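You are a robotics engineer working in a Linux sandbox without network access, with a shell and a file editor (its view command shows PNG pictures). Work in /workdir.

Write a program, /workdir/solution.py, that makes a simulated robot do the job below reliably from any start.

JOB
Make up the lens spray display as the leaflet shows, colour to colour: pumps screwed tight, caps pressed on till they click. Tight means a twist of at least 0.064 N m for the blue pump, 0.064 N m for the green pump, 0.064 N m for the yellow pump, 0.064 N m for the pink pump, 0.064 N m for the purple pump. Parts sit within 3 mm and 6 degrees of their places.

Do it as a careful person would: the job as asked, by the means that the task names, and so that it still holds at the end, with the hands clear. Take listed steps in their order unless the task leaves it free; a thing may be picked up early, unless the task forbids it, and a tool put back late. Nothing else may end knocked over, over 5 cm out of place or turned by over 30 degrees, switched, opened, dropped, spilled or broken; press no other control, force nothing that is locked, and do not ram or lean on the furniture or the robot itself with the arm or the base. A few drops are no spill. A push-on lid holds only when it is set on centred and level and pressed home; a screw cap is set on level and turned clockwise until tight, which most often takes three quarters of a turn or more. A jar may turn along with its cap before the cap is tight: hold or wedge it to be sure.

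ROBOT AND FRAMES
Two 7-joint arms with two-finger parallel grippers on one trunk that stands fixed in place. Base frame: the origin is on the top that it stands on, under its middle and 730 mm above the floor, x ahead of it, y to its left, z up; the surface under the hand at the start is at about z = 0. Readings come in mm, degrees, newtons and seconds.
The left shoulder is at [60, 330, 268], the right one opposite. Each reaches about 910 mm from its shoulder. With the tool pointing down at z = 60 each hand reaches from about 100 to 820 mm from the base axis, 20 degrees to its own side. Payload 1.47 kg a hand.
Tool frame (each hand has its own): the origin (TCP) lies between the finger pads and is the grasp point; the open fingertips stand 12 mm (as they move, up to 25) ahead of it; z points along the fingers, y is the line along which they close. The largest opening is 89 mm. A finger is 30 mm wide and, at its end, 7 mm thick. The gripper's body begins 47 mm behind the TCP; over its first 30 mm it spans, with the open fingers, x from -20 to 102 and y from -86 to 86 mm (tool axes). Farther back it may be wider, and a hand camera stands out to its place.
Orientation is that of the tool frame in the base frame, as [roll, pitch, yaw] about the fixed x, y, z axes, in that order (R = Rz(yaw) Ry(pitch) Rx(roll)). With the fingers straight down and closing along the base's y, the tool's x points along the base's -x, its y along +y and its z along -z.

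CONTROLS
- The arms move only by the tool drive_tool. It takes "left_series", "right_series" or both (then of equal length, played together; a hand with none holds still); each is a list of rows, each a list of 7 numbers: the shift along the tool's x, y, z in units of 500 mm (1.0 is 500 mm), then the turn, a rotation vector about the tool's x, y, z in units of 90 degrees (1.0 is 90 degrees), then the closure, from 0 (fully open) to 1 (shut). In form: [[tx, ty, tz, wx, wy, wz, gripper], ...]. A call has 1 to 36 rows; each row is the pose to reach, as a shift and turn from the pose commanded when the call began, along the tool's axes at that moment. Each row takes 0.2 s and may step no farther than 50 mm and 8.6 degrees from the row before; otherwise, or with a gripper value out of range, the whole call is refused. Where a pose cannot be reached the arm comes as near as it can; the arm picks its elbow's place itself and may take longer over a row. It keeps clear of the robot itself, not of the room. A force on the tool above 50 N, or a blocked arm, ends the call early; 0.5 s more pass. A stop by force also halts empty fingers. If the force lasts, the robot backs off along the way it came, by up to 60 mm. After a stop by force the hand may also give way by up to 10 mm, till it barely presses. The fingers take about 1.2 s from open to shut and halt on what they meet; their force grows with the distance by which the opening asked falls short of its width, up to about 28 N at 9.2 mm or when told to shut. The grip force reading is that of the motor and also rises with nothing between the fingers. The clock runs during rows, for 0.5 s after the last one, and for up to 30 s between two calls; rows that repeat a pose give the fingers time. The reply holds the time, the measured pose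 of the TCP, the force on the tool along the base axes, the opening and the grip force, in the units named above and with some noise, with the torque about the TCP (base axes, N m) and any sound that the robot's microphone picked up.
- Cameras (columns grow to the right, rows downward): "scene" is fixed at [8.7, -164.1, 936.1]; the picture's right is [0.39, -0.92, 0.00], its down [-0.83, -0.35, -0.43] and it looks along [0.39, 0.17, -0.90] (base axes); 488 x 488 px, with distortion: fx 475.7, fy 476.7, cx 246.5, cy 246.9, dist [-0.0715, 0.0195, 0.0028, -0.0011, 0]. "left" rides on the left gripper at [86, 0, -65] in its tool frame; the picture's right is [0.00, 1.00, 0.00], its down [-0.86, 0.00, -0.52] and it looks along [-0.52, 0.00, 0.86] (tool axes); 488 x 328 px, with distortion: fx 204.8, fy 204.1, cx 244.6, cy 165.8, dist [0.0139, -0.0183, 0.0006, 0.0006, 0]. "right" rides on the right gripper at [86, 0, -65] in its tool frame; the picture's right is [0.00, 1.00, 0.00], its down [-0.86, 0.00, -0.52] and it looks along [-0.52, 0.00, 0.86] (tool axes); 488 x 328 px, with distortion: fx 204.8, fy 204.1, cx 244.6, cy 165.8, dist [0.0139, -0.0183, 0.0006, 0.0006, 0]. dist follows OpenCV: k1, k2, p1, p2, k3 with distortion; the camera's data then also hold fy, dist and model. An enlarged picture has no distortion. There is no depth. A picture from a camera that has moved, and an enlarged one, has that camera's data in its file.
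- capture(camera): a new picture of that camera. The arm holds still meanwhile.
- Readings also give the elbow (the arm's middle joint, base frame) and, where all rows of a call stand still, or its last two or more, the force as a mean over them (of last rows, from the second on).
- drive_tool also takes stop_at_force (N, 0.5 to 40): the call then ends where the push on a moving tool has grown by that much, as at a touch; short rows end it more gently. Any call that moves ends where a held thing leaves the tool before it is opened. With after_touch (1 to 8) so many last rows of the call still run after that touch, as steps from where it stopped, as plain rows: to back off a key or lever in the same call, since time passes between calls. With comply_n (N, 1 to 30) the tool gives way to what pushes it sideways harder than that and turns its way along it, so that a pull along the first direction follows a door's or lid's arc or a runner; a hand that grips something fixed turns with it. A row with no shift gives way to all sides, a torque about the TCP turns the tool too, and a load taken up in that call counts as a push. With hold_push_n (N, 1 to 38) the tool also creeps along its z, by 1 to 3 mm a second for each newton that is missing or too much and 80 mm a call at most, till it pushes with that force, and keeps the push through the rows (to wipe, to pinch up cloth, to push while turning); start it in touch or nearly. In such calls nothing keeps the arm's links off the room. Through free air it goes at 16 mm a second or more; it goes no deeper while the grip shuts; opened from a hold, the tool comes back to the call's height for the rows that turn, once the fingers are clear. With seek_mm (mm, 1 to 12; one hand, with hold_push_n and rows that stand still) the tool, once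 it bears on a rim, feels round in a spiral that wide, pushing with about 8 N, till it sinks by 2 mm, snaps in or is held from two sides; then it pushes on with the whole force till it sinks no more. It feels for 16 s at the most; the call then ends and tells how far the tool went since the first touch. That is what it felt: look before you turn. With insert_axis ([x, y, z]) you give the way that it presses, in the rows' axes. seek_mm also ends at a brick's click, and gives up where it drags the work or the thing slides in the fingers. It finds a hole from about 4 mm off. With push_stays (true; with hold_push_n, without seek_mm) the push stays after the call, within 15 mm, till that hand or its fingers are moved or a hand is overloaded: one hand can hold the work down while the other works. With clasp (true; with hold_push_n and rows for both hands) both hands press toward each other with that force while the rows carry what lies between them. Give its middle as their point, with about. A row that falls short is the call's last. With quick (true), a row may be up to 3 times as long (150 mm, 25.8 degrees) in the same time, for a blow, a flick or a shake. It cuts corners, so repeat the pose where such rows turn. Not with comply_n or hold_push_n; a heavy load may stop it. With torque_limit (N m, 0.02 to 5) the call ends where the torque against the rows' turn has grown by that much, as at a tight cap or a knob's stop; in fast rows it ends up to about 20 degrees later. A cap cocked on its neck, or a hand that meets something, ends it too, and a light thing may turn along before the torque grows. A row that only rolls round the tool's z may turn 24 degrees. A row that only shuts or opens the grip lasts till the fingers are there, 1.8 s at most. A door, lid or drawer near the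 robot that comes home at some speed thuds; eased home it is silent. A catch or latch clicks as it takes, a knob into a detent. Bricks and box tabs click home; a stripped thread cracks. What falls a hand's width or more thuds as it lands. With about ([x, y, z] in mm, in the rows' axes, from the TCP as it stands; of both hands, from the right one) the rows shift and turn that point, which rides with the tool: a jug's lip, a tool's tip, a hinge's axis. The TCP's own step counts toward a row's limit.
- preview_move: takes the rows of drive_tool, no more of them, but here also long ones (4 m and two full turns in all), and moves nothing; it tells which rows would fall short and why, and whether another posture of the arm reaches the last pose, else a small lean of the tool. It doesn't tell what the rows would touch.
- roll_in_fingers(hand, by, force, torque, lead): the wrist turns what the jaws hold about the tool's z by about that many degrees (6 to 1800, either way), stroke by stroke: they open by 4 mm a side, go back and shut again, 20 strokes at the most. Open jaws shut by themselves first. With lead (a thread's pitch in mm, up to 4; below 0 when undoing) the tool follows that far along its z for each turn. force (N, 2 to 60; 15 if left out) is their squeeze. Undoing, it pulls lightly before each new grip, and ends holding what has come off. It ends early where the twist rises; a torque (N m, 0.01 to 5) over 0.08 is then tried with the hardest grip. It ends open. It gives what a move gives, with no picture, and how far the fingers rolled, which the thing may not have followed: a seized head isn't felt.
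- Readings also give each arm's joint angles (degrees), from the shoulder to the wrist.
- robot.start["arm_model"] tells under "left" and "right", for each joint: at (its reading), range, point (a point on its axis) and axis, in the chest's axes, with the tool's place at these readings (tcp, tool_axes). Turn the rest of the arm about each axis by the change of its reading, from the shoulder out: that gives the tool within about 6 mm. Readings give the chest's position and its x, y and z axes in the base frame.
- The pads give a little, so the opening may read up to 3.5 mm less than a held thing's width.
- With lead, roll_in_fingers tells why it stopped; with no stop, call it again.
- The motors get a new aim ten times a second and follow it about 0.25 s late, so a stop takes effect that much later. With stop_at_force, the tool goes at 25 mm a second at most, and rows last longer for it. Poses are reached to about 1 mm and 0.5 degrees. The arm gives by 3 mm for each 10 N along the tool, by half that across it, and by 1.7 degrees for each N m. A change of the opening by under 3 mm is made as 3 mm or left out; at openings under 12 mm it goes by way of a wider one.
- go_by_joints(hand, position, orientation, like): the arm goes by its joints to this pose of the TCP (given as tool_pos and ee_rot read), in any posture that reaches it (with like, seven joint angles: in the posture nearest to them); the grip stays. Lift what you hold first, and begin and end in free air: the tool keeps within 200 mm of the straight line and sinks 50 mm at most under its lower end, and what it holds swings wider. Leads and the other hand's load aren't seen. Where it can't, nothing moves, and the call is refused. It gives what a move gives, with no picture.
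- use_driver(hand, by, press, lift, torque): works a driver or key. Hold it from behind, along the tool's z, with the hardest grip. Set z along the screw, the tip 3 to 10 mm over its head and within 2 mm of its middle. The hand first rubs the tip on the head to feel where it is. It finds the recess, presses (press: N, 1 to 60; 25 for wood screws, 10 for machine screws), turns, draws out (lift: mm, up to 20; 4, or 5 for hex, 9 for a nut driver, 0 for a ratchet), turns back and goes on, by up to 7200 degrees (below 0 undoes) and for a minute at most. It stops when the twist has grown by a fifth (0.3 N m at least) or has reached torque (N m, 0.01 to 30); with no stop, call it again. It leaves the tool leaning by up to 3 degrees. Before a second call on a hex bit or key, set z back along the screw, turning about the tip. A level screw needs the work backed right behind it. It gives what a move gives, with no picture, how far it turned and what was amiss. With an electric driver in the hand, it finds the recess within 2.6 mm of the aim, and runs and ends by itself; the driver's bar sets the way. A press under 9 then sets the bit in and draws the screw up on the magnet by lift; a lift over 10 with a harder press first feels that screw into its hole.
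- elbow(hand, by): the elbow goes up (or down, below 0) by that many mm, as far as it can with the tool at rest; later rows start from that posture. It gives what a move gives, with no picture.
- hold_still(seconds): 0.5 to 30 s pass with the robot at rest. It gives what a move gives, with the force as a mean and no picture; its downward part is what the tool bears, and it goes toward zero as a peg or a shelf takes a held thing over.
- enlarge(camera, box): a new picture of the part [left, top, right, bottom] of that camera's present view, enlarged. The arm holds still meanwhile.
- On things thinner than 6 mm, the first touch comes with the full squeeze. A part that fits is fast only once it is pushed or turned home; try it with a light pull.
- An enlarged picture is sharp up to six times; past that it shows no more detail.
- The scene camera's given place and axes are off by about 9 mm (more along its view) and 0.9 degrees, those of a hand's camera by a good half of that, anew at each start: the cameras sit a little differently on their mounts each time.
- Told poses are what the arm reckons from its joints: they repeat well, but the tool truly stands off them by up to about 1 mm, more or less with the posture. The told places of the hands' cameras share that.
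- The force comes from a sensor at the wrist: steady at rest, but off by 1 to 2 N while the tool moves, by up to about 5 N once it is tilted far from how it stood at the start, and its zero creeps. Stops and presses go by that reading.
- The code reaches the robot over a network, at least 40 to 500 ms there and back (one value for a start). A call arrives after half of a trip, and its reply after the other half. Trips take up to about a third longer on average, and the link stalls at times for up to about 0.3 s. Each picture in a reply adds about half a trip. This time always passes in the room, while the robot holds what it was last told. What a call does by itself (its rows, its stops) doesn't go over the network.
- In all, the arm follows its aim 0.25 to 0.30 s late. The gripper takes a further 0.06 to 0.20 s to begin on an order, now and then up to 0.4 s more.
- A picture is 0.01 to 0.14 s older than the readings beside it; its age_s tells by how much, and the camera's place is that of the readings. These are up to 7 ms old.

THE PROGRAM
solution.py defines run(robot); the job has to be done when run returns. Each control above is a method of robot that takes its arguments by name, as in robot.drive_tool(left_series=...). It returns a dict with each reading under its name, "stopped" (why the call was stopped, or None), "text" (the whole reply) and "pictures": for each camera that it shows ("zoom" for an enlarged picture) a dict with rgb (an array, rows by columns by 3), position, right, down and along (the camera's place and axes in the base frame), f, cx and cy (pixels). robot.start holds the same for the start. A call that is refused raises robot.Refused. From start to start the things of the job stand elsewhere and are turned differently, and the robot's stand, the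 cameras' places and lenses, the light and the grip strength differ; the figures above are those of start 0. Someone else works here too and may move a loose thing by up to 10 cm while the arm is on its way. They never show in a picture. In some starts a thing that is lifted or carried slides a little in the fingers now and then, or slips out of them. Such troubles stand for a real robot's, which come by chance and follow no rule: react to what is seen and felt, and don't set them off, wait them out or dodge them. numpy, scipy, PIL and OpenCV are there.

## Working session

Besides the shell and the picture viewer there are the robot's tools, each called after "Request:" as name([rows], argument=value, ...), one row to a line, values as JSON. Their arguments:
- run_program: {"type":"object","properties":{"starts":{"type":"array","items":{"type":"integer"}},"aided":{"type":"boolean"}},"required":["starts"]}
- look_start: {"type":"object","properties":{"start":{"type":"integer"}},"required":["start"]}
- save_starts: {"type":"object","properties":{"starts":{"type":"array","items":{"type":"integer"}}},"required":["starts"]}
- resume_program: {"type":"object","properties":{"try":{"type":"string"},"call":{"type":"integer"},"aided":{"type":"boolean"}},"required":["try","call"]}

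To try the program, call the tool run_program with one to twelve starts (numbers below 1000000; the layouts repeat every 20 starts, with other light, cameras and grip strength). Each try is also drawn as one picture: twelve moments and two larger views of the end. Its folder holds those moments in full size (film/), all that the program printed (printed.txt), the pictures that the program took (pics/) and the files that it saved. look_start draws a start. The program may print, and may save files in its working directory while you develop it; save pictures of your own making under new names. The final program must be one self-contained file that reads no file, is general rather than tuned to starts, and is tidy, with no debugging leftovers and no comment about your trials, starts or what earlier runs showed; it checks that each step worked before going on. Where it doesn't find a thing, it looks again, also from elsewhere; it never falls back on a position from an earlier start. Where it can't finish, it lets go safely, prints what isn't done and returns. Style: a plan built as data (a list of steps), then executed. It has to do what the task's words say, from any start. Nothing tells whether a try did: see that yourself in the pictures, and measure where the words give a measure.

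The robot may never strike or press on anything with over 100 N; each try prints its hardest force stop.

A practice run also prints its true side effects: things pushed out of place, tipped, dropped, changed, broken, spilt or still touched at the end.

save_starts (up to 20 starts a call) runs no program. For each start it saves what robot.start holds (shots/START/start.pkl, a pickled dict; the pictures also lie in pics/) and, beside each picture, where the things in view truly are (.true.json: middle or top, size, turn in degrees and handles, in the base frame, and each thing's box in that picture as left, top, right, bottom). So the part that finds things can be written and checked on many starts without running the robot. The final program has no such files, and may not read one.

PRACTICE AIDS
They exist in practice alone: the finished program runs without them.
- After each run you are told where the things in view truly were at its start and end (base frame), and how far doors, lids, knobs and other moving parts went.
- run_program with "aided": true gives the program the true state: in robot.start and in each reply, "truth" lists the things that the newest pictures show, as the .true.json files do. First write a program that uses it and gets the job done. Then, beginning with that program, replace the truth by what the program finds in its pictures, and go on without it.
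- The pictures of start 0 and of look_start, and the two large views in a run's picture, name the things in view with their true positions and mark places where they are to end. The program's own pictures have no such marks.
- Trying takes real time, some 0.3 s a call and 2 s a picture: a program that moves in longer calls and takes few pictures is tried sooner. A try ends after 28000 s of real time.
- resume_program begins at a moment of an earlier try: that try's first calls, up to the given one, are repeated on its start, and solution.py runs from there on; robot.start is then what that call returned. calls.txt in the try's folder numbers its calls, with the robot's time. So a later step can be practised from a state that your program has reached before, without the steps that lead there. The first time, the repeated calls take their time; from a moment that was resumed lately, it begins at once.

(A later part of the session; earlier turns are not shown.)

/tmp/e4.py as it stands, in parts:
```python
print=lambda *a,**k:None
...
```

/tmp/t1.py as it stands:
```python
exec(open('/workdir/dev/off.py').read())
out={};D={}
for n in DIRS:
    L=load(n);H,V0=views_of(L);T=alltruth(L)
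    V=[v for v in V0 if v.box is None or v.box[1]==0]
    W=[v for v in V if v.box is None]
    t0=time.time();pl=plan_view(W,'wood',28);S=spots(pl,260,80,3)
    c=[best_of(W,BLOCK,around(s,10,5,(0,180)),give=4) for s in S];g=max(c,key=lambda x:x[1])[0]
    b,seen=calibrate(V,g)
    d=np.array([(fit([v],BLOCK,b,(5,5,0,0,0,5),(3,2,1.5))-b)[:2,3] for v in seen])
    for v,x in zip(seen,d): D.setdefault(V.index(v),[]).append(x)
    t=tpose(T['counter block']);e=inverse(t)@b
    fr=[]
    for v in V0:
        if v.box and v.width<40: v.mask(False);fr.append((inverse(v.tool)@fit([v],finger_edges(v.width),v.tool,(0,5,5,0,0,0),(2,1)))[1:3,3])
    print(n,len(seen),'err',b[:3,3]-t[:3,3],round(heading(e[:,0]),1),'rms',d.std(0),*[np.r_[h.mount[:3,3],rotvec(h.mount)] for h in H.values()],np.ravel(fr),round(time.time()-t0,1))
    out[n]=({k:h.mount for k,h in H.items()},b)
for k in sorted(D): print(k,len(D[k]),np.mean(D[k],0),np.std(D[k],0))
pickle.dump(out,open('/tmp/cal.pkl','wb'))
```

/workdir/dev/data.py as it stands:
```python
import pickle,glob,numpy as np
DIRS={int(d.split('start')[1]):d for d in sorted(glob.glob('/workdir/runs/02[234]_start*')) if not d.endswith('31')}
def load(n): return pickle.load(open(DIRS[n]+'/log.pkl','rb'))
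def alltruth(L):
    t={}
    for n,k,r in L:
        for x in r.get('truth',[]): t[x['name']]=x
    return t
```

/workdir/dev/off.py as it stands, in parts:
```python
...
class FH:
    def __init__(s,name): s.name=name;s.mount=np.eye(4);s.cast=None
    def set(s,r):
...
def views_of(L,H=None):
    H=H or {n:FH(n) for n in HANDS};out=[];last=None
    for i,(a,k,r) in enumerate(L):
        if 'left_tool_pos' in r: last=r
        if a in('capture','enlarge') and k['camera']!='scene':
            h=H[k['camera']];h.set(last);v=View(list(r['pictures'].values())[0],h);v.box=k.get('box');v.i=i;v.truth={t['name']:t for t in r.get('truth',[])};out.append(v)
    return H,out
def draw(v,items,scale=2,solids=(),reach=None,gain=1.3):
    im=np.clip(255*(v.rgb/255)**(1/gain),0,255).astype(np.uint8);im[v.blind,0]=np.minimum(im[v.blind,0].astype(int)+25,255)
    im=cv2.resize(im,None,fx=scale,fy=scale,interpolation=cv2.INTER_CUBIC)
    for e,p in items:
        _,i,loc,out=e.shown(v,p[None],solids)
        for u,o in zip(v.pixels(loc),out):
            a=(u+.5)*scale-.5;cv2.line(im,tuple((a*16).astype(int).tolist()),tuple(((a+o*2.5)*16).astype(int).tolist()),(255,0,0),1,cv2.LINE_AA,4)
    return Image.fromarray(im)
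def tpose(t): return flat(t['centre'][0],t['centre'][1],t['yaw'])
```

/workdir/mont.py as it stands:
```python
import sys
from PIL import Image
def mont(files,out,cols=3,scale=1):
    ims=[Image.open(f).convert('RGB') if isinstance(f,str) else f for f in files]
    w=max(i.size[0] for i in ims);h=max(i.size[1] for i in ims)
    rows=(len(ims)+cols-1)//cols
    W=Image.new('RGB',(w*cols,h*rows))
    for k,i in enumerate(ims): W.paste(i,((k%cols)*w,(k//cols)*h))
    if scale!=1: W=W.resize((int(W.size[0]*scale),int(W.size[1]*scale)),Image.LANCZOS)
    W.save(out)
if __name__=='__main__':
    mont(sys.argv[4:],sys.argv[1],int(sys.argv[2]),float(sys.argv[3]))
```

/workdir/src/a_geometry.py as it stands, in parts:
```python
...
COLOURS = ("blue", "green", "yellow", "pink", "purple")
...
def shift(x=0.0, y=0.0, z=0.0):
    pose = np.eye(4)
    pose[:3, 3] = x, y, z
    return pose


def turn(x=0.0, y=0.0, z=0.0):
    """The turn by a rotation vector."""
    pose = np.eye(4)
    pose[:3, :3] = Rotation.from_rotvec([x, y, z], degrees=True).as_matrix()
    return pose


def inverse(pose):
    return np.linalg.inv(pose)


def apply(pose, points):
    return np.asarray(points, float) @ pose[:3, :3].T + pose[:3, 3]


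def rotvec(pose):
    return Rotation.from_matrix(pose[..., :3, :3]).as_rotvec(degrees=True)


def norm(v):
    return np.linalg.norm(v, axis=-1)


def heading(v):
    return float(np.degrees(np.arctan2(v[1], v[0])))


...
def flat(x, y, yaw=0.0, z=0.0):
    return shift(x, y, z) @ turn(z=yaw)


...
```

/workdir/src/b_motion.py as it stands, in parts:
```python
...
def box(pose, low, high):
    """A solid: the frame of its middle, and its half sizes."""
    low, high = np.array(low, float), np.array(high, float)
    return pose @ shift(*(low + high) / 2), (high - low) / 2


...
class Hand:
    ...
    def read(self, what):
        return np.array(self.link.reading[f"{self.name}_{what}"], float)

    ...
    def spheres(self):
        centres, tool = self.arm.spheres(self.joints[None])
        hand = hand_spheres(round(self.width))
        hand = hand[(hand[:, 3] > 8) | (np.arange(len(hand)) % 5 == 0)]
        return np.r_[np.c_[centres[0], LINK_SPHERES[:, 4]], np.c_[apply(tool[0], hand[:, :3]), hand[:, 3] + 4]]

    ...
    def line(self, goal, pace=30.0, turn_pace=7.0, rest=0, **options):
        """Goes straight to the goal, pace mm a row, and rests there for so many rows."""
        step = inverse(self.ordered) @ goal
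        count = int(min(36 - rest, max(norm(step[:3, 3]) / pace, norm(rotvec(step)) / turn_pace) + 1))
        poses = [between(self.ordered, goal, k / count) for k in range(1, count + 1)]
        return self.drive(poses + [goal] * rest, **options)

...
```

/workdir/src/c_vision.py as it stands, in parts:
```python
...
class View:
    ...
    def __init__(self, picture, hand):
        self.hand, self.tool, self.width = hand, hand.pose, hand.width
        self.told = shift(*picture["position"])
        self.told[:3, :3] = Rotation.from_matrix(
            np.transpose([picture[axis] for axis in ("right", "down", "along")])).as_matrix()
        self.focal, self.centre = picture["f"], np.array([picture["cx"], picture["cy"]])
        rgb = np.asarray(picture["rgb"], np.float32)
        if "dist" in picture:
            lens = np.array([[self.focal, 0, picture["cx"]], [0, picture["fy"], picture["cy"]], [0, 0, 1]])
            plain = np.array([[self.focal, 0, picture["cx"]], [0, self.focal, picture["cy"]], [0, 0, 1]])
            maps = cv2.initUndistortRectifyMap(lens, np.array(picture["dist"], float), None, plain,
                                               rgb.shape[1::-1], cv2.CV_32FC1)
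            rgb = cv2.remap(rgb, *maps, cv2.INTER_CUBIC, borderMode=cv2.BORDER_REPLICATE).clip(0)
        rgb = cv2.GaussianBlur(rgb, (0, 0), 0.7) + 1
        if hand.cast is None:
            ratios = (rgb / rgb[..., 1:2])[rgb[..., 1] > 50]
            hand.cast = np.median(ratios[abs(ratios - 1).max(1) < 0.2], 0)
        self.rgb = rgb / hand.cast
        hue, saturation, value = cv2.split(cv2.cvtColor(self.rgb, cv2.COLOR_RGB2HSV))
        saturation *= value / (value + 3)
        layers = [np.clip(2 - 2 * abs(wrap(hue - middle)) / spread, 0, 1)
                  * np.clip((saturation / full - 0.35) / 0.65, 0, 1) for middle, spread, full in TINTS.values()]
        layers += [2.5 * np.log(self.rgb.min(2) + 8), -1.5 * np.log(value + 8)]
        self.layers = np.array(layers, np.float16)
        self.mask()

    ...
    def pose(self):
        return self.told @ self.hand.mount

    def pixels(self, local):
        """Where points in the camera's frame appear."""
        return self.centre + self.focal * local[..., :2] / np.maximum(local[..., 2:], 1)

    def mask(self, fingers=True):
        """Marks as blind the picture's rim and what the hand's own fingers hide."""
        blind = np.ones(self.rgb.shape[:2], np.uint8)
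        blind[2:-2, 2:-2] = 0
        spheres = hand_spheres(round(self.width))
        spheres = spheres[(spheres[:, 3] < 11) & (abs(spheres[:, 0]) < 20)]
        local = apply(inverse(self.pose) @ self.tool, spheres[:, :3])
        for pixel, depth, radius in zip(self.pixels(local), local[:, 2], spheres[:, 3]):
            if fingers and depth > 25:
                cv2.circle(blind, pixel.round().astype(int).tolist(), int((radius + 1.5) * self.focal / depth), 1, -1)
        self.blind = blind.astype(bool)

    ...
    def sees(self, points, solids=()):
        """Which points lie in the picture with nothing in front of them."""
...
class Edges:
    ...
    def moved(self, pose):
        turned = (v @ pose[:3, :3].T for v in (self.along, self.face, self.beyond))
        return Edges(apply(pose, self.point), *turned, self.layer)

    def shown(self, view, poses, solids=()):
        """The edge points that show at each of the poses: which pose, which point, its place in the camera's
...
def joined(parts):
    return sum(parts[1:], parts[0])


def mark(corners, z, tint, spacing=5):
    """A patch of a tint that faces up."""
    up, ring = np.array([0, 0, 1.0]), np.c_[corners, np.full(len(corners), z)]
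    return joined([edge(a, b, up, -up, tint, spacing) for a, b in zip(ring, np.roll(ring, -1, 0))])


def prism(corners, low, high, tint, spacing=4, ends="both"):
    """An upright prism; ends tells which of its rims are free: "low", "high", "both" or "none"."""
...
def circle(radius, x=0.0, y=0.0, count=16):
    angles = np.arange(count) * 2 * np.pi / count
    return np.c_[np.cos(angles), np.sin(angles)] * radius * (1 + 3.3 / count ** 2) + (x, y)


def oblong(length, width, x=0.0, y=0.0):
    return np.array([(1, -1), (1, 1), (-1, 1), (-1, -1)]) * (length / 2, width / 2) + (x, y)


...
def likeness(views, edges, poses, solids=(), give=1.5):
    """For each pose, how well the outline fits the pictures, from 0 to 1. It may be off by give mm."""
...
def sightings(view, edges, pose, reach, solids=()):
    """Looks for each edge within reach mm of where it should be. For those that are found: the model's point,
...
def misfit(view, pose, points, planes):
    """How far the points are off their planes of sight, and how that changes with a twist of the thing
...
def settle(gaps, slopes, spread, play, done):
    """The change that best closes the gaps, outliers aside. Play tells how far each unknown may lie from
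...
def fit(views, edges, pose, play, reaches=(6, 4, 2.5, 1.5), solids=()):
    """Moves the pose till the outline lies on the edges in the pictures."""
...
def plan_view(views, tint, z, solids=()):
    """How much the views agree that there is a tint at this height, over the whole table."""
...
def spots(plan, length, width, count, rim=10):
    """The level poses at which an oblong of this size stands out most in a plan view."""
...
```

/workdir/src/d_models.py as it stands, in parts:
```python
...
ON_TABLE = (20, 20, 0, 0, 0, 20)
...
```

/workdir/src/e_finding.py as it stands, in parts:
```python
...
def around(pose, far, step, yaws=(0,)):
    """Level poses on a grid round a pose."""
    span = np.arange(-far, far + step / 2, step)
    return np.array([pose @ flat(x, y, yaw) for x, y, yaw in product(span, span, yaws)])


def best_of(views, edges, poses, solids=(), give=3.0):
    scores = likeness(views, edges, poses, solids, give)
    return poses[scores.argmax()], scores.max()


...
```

```bash
cd /workdir; python3 - <<'E'
s=open('src/c_vision.py').read()
s=s.replace('''        self.told = shift(*picture["position"])
        self.told[:3, :3] = Rotation.from_matrix(
            np.transpose([picture[axis] for axis in ("right", "down", "along")])).as_matrix()
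''','''        if hand.mount is None:
            told = shift(*picture["position"])
            told[:3, :3] = Rotation.from_matrix(
                np.transpose([picture[axis] for axis in ("right", "down", "along")])).as_matrix()
            hand.mount = inverse(self.tool) @ told
''').replace("return self.told @ self.hand.mount","return self.tool @ self.hand.mount").replace("apply(inverse(self.pose) @ self.tool, spheres[:, :3])","apply(inverse(self.hand.mount), spheres[:, :3])")
open('src/c_vision.py','w').write(s)
s=open('dev/off.py').read().replace("s.mount=np.eye(4)","s.mount=None")
s+='''
def survey_views(n):
    L=load(n);H,V=views_of(L);T=alltruth(L);cal=pickle.load(open('/tmp/cal.pkl','rb'))[n]
    for k in H:H[k].mount=cal[0][k]
    for v in V:v.mask()
    return H,V,T,cal[1]
def crop(v,items,X,half,size=300,solids=(),gain=1.3):
    l=apply(inverse(v.pose),X);u=v.pixels(l);r=half*v.focal/l[2];k=size/2/r
    M=np.array([[k,0,size/2-k*u[0]],[0,k,size/2-k*u[1]]])
    im=np.clip(255*(v.rgb/255)**(1/gain),0,255).astype(np.uint8);im[v.blind,0]=np.minimum(im[v.blind,0].astype(int)+25,255)
    im=cv2.warpAffine(im,M,(size,size),flags=cv2.INTER_CUBIC)
    for e,p in items:
        _,i,loc,out=e.shown(v,p[None],solids)
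        for a,o in zip(v.pixels(loc)@M[:,:2].T+M[:,2],out):
            cv2.line(im,tuple((a*16).astype(int).tolist()),tuple(((a+o*2)*16).astype(int).tolist()),(255,0,0),1,cv2.LINE_AA,4)
    return Image.fromarray(im)
def bestview(V,X,k=0):
    c=[v for v in V if v.sees(np.array([X])).all()]
    return sorted(c,key=lambda v:-v.focal/norm(v.pose[:3,3]-X))[min(k,len(c)-1)]
'''
open('dev/off.py','w').write(s)
s=open('src/d_models.py').read()
s+='''

def rod(radius, low, high, tint, ends="both", spacing=4):
    return prism(circle(radius, count=16 if radius > 3 else 8), low, high, tint, spacing, ends)


@lru_cache(maxsize=None)
def outline(kind, colour):
    """A part's edges. Its z is its axis; the origin is the middle of its foot, for a pump of its collar's foot."""
    if kind == "bottle":
        corners = np.vstack([apply(turn(z=90 * k), [(14, 12.7, 0), (12.7, 14, 0)])[:, :2] for k in range(4)])
        label = mark(oblong(22, 30), 14, "white", 8).moved(shift(z=33) @ turn(x=90))
        return joined([prism(corners, 0.4, 65.8, colour, 5), rod(8.5, 68, 77, colour, "high"),
                       mark(circle(6), 77, "dark")] + [label.moved(turn(z=90 * k)) for k in range(4)])
    if kind == "pump":
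        return joined([rod(11.7, 0, 16, colour), rod(7.8, 17, 21.3, "white", "none"), rod(7.1, 23.8, 34, "white", "high"),
                       rod(1.5, -48.5, -5, "white", "none", 6)])
    return rod(10, 0, 24, colour)
'''
open('src/d_models.py','w').write(s)
E
sed -i 's/np.r_\[h.mount\[:3,3\],rotvec(h.mount)\]/h.mount[:3,3]/' /tmp/t1.py; python3 /tmp/t1.py | cut -c1-150 | head -19
cat > /tmp/t5.py <<'E'
exec(open('/workdir/dev/off.py').read())
ims=[]
for n in (20,):
    H,V,T,b=survey_views(n)
    for kind in ('bottle','pump','cap'):
      for c in COLOURS:
        t=T.get(f'{c} {kind}')
        if not t or (kind=='pump' and t['tilt']<45) or (kind=='cap' and c!='blue'):continue
        e=outline(kind,c);p=tpose(t)
        if kind=='pump': e=e.moved(shift(7.25,0,11.7)@turn(y=90))
        q=fit(V,e,p,ON_TABLE,(3,2,1.5));print(kind,c,(q-p)[:2,3],round(heading((inverse(p)@q)[:,0]),1),likeness(V,e,np.array([p,q])))
        X=np.array(t['centre'])
        for k in (0,1,3): ims.append(crop(bestview(V,X,k),[(e,q)],X,45,320))
mont(ims,'pics/a.png',6)
E
python3 /tmp/t5.py
```

```text
20 17 err [-0.21  0.11 -0.47] -0.2 rms [0.34 0.27] [ 85.83  -6.25 -63.27] [ 87.15  -4.06 -71.24] [ 0.07 -0.31 -0.   -0.4 ] 1.0
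21 17 err [-1.09  0.87 -0.33] 0.1 rms [0.3  0.66] [ 82.15   2.77 -62.41] [ 93.44  -5.58 -67.48] [ 0.24 -0.37  0.04 -0.25] 1.0
23 19 err [-0.03  0.53 -0.2 ] -0.1 rms [0.84 0.85] [ 82.85   0.27 -57.16] [ 80.81   2.57 -65.9 ] [ 0.25 -0.6   0.07 -0.95] 1.0
28 19 err [-0.33  0.58 -0.38] -0.2 rms [0.27 0.29] [ 86.15   0.92 -67.57] [ 84.65  -0.58 -66.67] [ 0.2  -0.39  0.1  -0.85] 1.0
22 19 err [-0.16  0.76 -0.24] 0.2 rms [0.21 0.24] [ 87.37   2.05 -62.9 ] [ 90.7    0.45 -63.97] [ 0.1  -0.55  0.06 -0.36] 0.9
24 19 err [ 0.47 -0.37 -0.33] -0.0 rms [0.36 0.43] [ 83.04   0.1  -60.01] [ 84.6    1.78 -62.78] [ 0.16 -0.45  0.11 -0.36] 1.0
25 17 err [-0.05  0.17 -0.07] -0.0 rms [0.24 0.41] [ 83.97  -4.08 -62.61] [ 89.62  -0.74 -63.66] [ 0.06 -0.18  0.13 -0.23] 0.9
26 19 err [-0.69 -0.07 -0.47] 0.2 rms [0.74 0.54] [ 87.9    0.69 -60.39] [ 89.51   0.55 -69.88] [ 0.11 -0.59  0.11 -0.33] 1.0
27 18 err [-0.49  0.16 -0.25] 0.4 rms [0.35 0.17] [ 85.57  -1.2  -67.19] [ 85.71   1.49 -63.26] [ 0.18 -0.43  0.12 -0.26] 1.0
29 18 err [-1.37  0.18  0.29] 0.2 rms [0.35 0.73] [ 85.73  -4.23 -61.21] [ 82.22   4.38 -59.78] [ 0.13 -0.96  0.15 -0.36] 1.0
30 17 err [ 0.11  0.08 -0.67] -0.5 rms [0.48 0.29] [ 82.11   0.22 -60.06] [ 87.37  -4.   -55.8 ] [ 0.09 -0.33  0.09 -0.45] 1.0
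32 19 err [ 0.43 -0.33 -0.14] -0.5 rms [0.44 0.34] [ 83.61   6.11 -52.04] [ 82.93  -2.84 -63.96] [ 0.2  -0.23  0.07 -0.38] 0.9
33 18 err [ 0.7  -0.36 -0.23] -0.3 rms [0.39 0.65] [ 82.01   1.83 -59.2 ] [ 84.67  -3.23 -64.27] [ 0.13 -0.63  0.12 -0.3 ] 0.9
34 17 err [-0.36 -0.45  0.02] -0.2 rms [0.26 0.3 ] [ 84.88  -1.92 -65.36] [ 87.87   7.13 -63.38] [ 0.14 -0.39  0.13 -0.44] 1.0
35 19 err [ 0.1  -0.31 -0.43] -0.4 rms [0.38 0.64] [ 95.45   2.47 -72.71] [ 86.67  -2.2  -65.08] [ 0.14 -0.46  0.11 -0.25] 1.1
36 19 err [ 0.07 -0.67  0.07] -0.1 rms [0.58 0.61] [ 86.15  -2.33 -57.41] [ 82.53  -5.42 -65.43] [ 0.2  -0.3   0.07  1.62] 1.1
37 17 err [-0.1  -0.28 -0.11] -0.0 rms [0.41 0.56] [ 85.02  -6.27 -56.65] [ 88.34  -1.12 -67.7 ] [ 0.19 -0.52  0.09 -0.39] 1.1
38 17 err [0.51 0.32 0.05] 0.1 rms [0.27 0.27] [ 90.81  -4.77 -71.26] [ 85.74  -2.86 -61.36] [ 0.13 -0.53  0.12 -0.33] 1.1
39 18 err [-0.27  0.67 -0.23] 0.1 rms [0.47 0.86] [ 83.26   2.68 -55.62] [ 85.64   3.28 -63.66] [ 0.08 -0.38  0.07 -0.59] 1.1
bottle blue [0.26 0.17] 2.3 [0.48 0.5 ]
bottle green [-1.27  0.68] 0.2 [0.38 0.45]
bottle yellow [-0.16  0.08] 0.3 [0.47 0.46]
bottle pink [-0.5   0.18] -3.0 [0.44 0.46]
bottle purple [-0.7   0.67] 0.2 [0.3  0.34]
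pump blue [0.05 0.07] -0.3 [0.72 0.73]
pump yellow [-0.09  0.99] 1.1 [0.73 0.73]
pump pink [ 0.3  -0.59] 0.3 [0.83 0.85]
pump purple [-0.12  0.69] 0.7 [0.77 0.77]
cap blue [-0.3  -0.29] -0.5 [0.75 0.75]
```

View /workdir/pics/a.png

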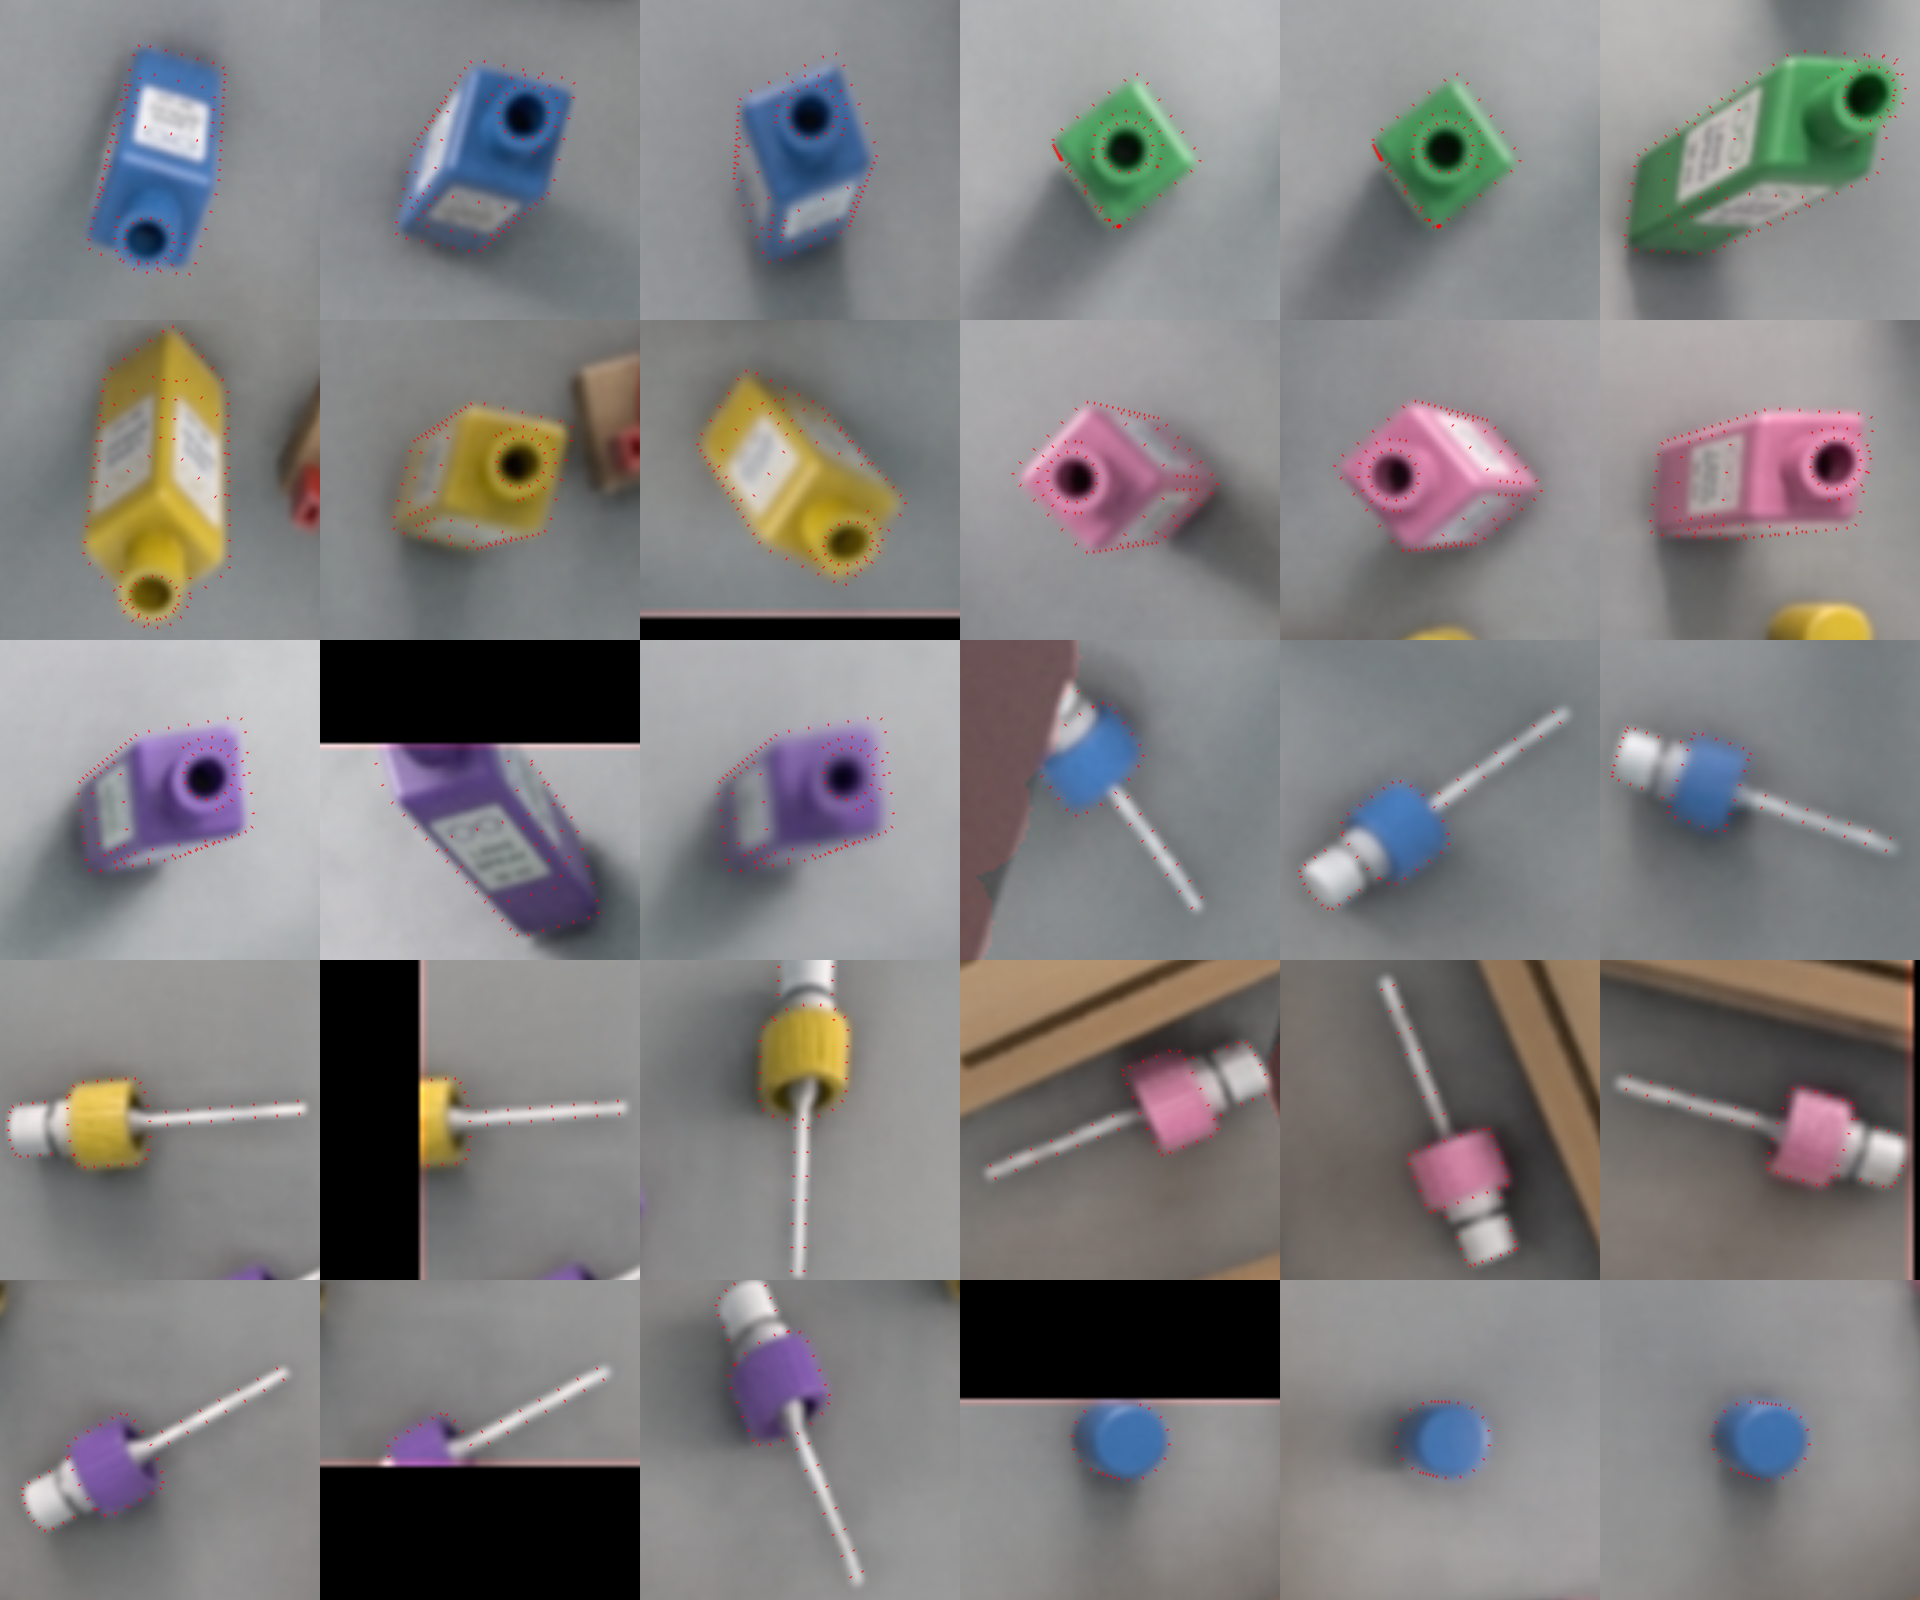

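```bash
cd /workdir; cat > /tmp/t6.py <<'E'
exec(open('/workdir/dev/off.py').read())
def model(p,colour):
    a,ch,z0,z1,rn,rh,zt,lw,l0,l1,la=p
    corners = np.vstack([apply(turn(z=90 * k), [(a, a-ch, 0), (a-ch, a, 0)])[:, :2] for k in range(4)])
    lab=mark(oblong(lw,l1-l0),la,"white",100).moved(shift(z=(l0+l1)/2)@turn(x=90))
    return joined([prism(corners,z0,z1,colour,12),rod(rn,68,zt,colour,"high",100),mark(circle(rh),zt,"dark")]+[lab.moved(turn(z=90*k)) for k in range(4)])
I=[]
for n in (20,21,28,33,37):
    H,V,T,b=survey_views(n)
    for c in COLOURS:
        t=T[f'{c} bottle'];X=np.array(t['centre'])
        I.append([c,tpose(t),[v for v in V if v.sees(X[None]).all() and v.focal/norm(v.pose[:3,3]-X)>.75]])
p=np.array([14,1.3,.4,63,8.5,6,77,20,24,54,14.]);
for it,reach in enumerate((4,3,2,1.5,1.5)):
    rows=[]
    for c in COLOURS:
        e=model(p,c);d=[model(p+.01*np.eye(len(p))[k],c).point for k in range(len(p))];d=(np.array(d)-e.point)/.01
        for x in I:
            if x[0]!=c:continue
            x[1]=fit(x[2],e,x[1],(3,3,0,0,0,5),(2,1.5))
            for v in x[2]:
                P,pl,s=sightings(v,e,x[1],reach);g,J,_=misfit(v,x[1],P,pl)
                idx=[np.argmin(norm(e.point-q)) for q in P]
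                rows.append((g,np.einsum('kna,na->nk',d[:,idx],J[:,:3]),s+.2))
    p=p+settle(*map(np.concatenate,zip(*rows)),np.full(len(p),5.),np.zeros(len(p)));print(p)
print(np.std([(x[1]-tpose(t))[:2,3] for x in I],0))
E
python3 /tmp/t6.py
```

```text
[13.69  1.74  1.59 63.52  9.72  5.21 76.44 19.67 25.46 57.81 14.13]
[13.58  1.61  1.53 63.7  10.49  5.18 76.54 19.62 25.68 58.09 14.11]
[13.54  1.57  1.5  63.87 11.18  5.18 76.56 19.61 25.71 58.03 14.1 ]
[13.53  1.53  1.46 63.85 11.71  5.18 76.58 19.63 25.69 58.01 14.09]
[13.53  1.54  1.45 63.87 12.01  5.18 76.6  19.63 25.66 57.98 14.08]
[125.23 104.18]
```

```bash
cd /workdir; for d in runs/00[5-9]_start2 runs/01*_start2 runs/02[01]_start2; do echo $d $(ls $d/pics/*zoom.png 2>/dev/null| wc -l); done; python3 mont.py pics/a.png 6 0.6 $(ls runs/005_start2/pics/*zoom.png runs/00[6-9]_start2/pics/*zoom.png | head -36)
```

```text
runs/005_start2 25
runs/006_start2 4
runs/007_start2 0
runs/008_start2 7
runs/009_start2 0
runs/010_start2 5
runs/011_start2 1
runs/012_start2 0
runs/013_start2 0
runs/014_start2 0
runs/015_start2 0
runs/016_start2 3
runs/017_start2 0
runs/018_start2 4
runs/019_start2 5
runs/020_start2 3
runs/021_start2 1
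```

View /workdir/pics/a.png

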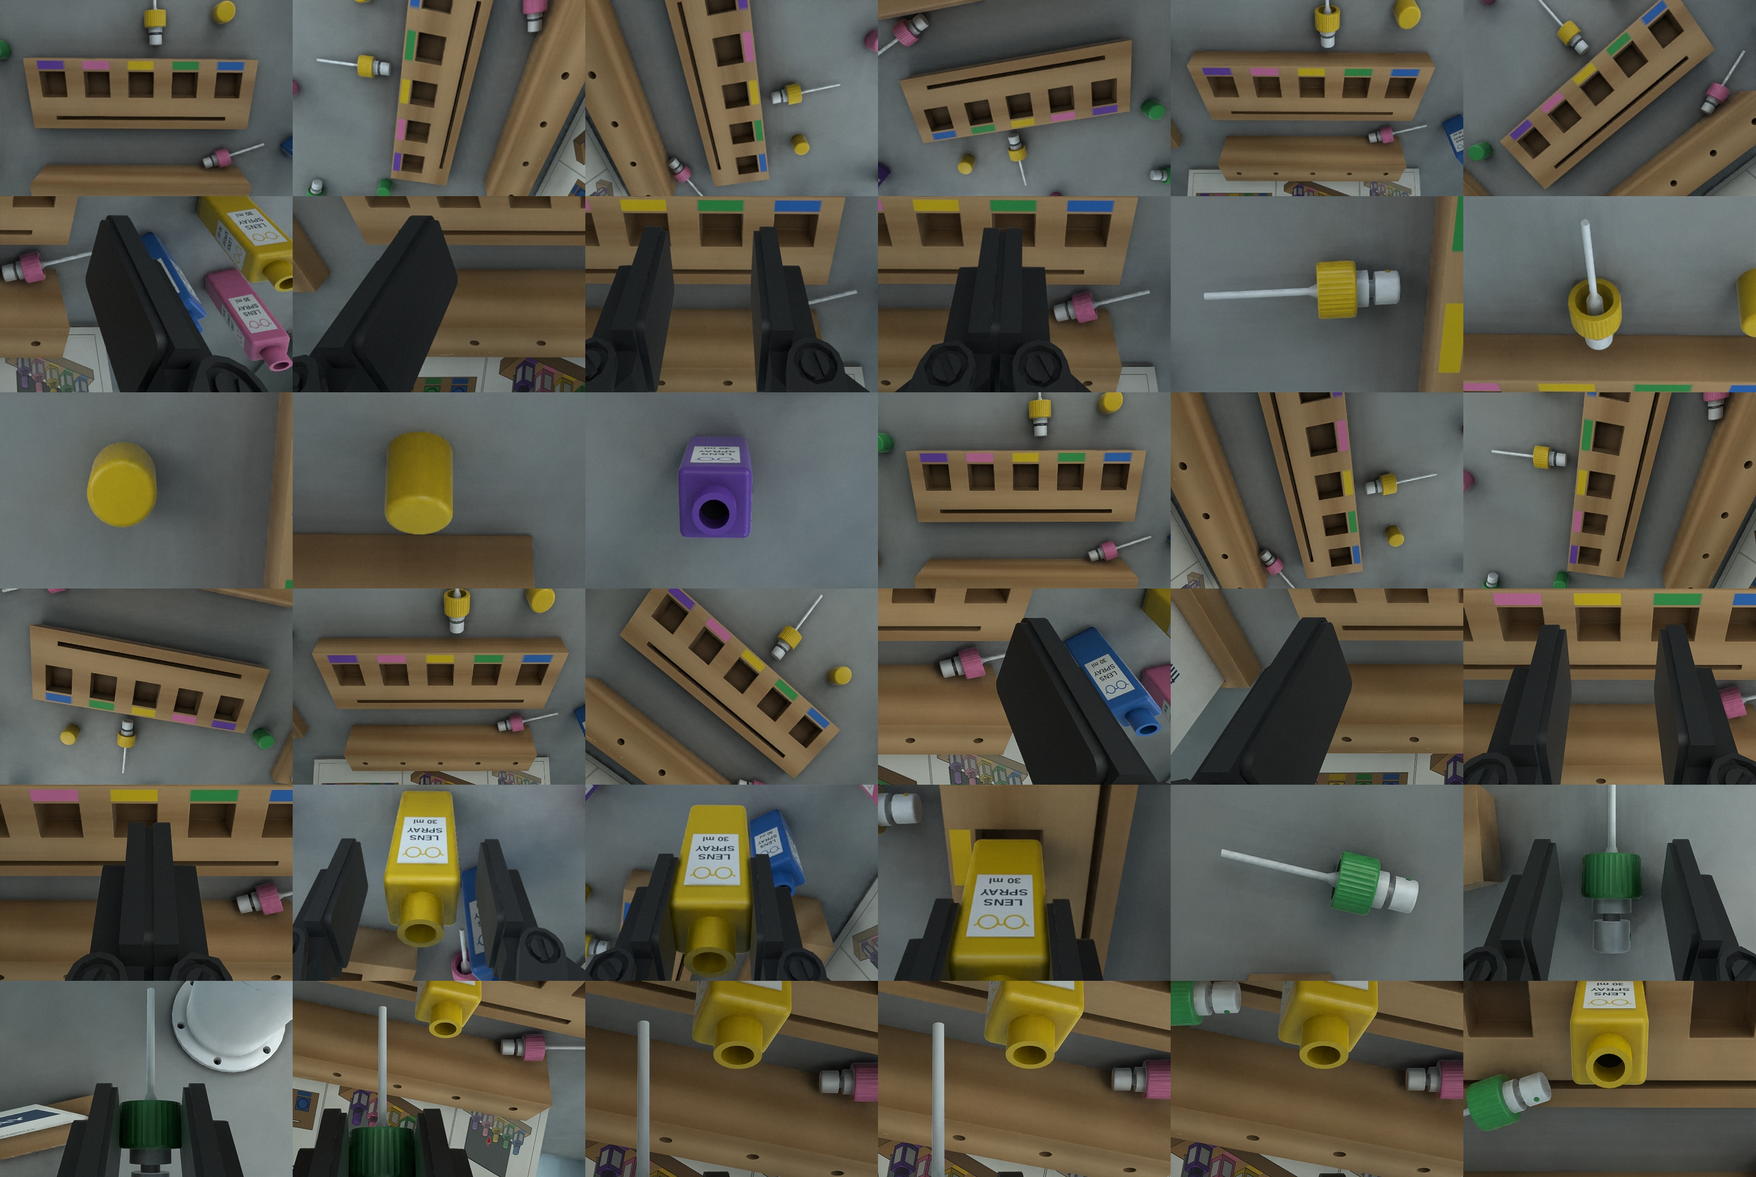

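```bash
cd /workdir; python3 - <<'E'
s=open('src/d_models.py').read()
s=s.replace("[(14, 12.7, 0), (12.7, 14, 0)]","[(13.8, 12.2, 0), (12.2, 13.8, 0)]").replace('mark(oblong(22, 30), 14, "white", 8).moved(shift(z=33) @ turn(x=90))','mark(oblong(19.6, 32.4), 14.05, "white", 4).moved(shift(z=41.8) @ turn(x=90))').replace('prism(corners, 0.4, 65.8, colour, 5), rod(8.5, 68, 77, colour, "high")','prism(corners, 0.8, 64.5, colour, 5), rod(7.8, 70, 77, colour, "high")').replace('mark(circle(6), 77, "dark")','mark(circle(5.3), 77, "dark")')
s+='''

HOLDER_HEIGHT = 56.0
HOLDER = joined([prism(oblong(270, 44), 0, HOLDER_HEIGHT, "wood", 12)]
                + [mark(circle(3, x, count=8), HOLDER_HEIGHT, "dark") for x in np.arange(-2, 3) * 54.0])
CARD_STAND = prism(oblong(220, 40), 0, 20, "wood", 10)
BAND = mark(oblong(200, 36, 0, 142), 1.5, "navy", 6).moved(turn(x=90))
CARD = BAND + BAND.moved(turn(z=180))
LEAFLET_LEAN = 27.0
LEAFLET = mark(oblong(420, 297, 0, 148.5), 0, "white", 12).moved(turn(x=90 - LEAFLET_LEAN))
'''
open('src/d_models.py','w').write(s)
E
cat > /tmp/t7.py <<'E'
exec(open('/workdir/dev/off.py').read())
ims=[]
for n in (23,29,28):
    H,V,T,b=survey_views(n);V=[v for v in V if v.box is None or v.box[1]==0];W=[v for v in V if v.box is None]
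    def search(e,cands,yaws=(0,),play=ON_TABLE):
        r=[]
        for s in cands:
            p,_=best_of(W,e,around(s,8,4,yaws));p=fit(V,e,p,play);r.append((likeness(V,e,p[None])[0],p))
        r.sort(key=lambda x:-x[0]);print([(round(s,2),p[:2,3],round(heading(p[:,0]),1)) for s,p in r]);return r[0][1]
    h=search(HOLDER,spots(plan_view(W,'wood',56),270,44,4))
    cs=search(CARD_STAND,spots(plan_view(W,'wood',20),220,40,6))
    c=search(CARD,spots(plan_view(W,'navy',145),200,8,3),play=(20,20,3,3,0,20));print(T['header card'],rotvec(inverse(cs)@c),(inverse(cs)@c)[:3,3])
    t0=time.time();G=np.array([flat(x,y,yaw) for x in range(450,680,10) for y in range(-150,200,20) for yaw in range(-105,-74,3)]);p,s=best_of(W,LEAFLET,G,give=6);print(time.time()-t0,s)
    l=fit(V,LEAFLET,p,(30,30,10,5,0,20),(20,12,6,3));print('leaflet',l[:3,3],heading(l[:,0]),rotvec(turn(z=90)@l),likeness(V,LEAFLET,l[None]))
    for k in (0,1,7): ims.append(draw(W[k],[(HOLDER,h),(CARD_STAND,cs),(CARD,c),(LEAFLET,l)],1.35))
mont(ims,'pics/a.png',3)
E
python3 /tmp/t7.py
```

```text
[(np.float64(0.83), array([455.23,  20.38]), 89.9), (np.float64(0.2), array([486.13, 530.58]), 91.8), (np.float64(0.15), array([328.33,  25.67]), 89.9), (np.float64(0.15), array([ 208.16, -420.78]), -0.1)]
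[(np.float64(0.39), array([487.73, 555.12]), 89.6), (np.float64(0.28), array([351.19,   0.49]), 89.7), (np.float64(0.28), array([351.32,  40.71]), 89.9), (np.float64(0.2), array([453.43,  47.54]), 89.6), (np.float64(0.18), array([453.2 ,  -3.88]), 89.7), (np.float64(0.17), array([322.77,   0.54]), 89.5)]
[(np.float64(0.42), array([ 333.27, -201.94]), 4.7), (np.float64(0.33), array([ 291.15, -204.67]), 4.8), (np.float64(0.06), array([372.77, 329.51]), 118.8)]
{'name': 'header card', 'centre': [336.0, -229.0, 83.0], 'size': [200.0, 3.0, 160.0], 'yaw': 5.0, 'tilt': 2, 'foot_top_z': [3.0, 163.0]} [  6.83  -6.35 -84.71] [-758.21  148.74    3.95]
1.088890552520752 0.4692147032306114
leaflet [527.56  80.48   5.75] -90.20666531285863 [-3.04  0.06 -0.21] [0.89]
[(np.float64(0.84), array([453.99,  20.59]), 90.2), (np.float64(0.22), array([ 219.32, -421.76]), 0.1), (np.float64(0.21), array([ 236.74, -421.73]), 0.1), (np.float64(0.08), array([336.13,  64.72]), 92.6)]
[(np.float64(0.45), array([482.79, 556.01]), 90.1), (np.float64(0.24), array([355.9 ,  88.37]), 96.8), (np.float64(0.23), array([452.3,  48.5]), 90.0), (np.float64(0.23), array([452.31,  -4.7 ]), 90.3), (np.float64(0.22), array([360.98,  43.21]), 96.5), (np.float64(0.12), array([331.12,  40.41]), 95.3)]
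[(np.float64(0.32), array([ 428.51, -194.56]), 176.9), (np.float64(0.23), array([ 391.62, -191.68]), 176.8), (np.float64(0.05), array([267.6 , 243.98]), 69.3)]
{'name': 'header card', 'centre': [426.0, -215.0, 83.0], 'size': [200.0, 3.0, 160.0], 'yaw': -3.0, 'tilt': 2, 'foot_top_z': [3.0, 163.0]} [-5.37 -5.03 86.64] [-750.44   55.89    0.03]
1.0716078281402588 0.5207209085021199
leaflet [525.69  80.43   5.78] -89.87661962737508 [-3.29 -0.09  0.12] [0.92]
[(np.float64(0.87), array([505.03,  20.72]), 90.1), (np.float64(0.21), array([536.04, 531.12]), 90.4), (np.float64(0.18), array([ 335.36, -421.79]), 0.2), (np.float64(0.11), array([318.27, -19.9 ]), 79.5)]
[(np.float64(0.44), array([534.  , 555.45]), 90.4), (np.float64(0.36), array([456.52, 486.28]), 90.3), (np.float64(0.32), array([318.79,   5.76]), 79.6), (np.float64(0.29), array([311.66, -33.64]), 79.7), (np.float64(0.15), array([348.8 ,   1.83]), 79.9), (np.float64(0.13), array([341.53, -40.14]), 79.7)]
[(np.float64(0.38), array([ 345.75, -211.62]), 178.1), (np.float64(0.28), array([ 316.36, -208.98]), 178.1), (np.float64(0.02), array([291.15, 171.64]), 87.7)]
{'name': 'header card', 'centre': [345.0, -217.0, 83.0], 'size': [200.0, 3.0, 160.0], 'yaw': -2.0, 'tilt': 2, 'foot_top_z': [3.0, 163.0]} [-0.81 -0.75 87.66] [-765.74  193.59    2.1 ]
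0.9616420269012451 0.7440094818592727
leaflet [575.33  68.76   5.02] -89.51113805563241 [-3.07  0.    0.49] [0.88]
```

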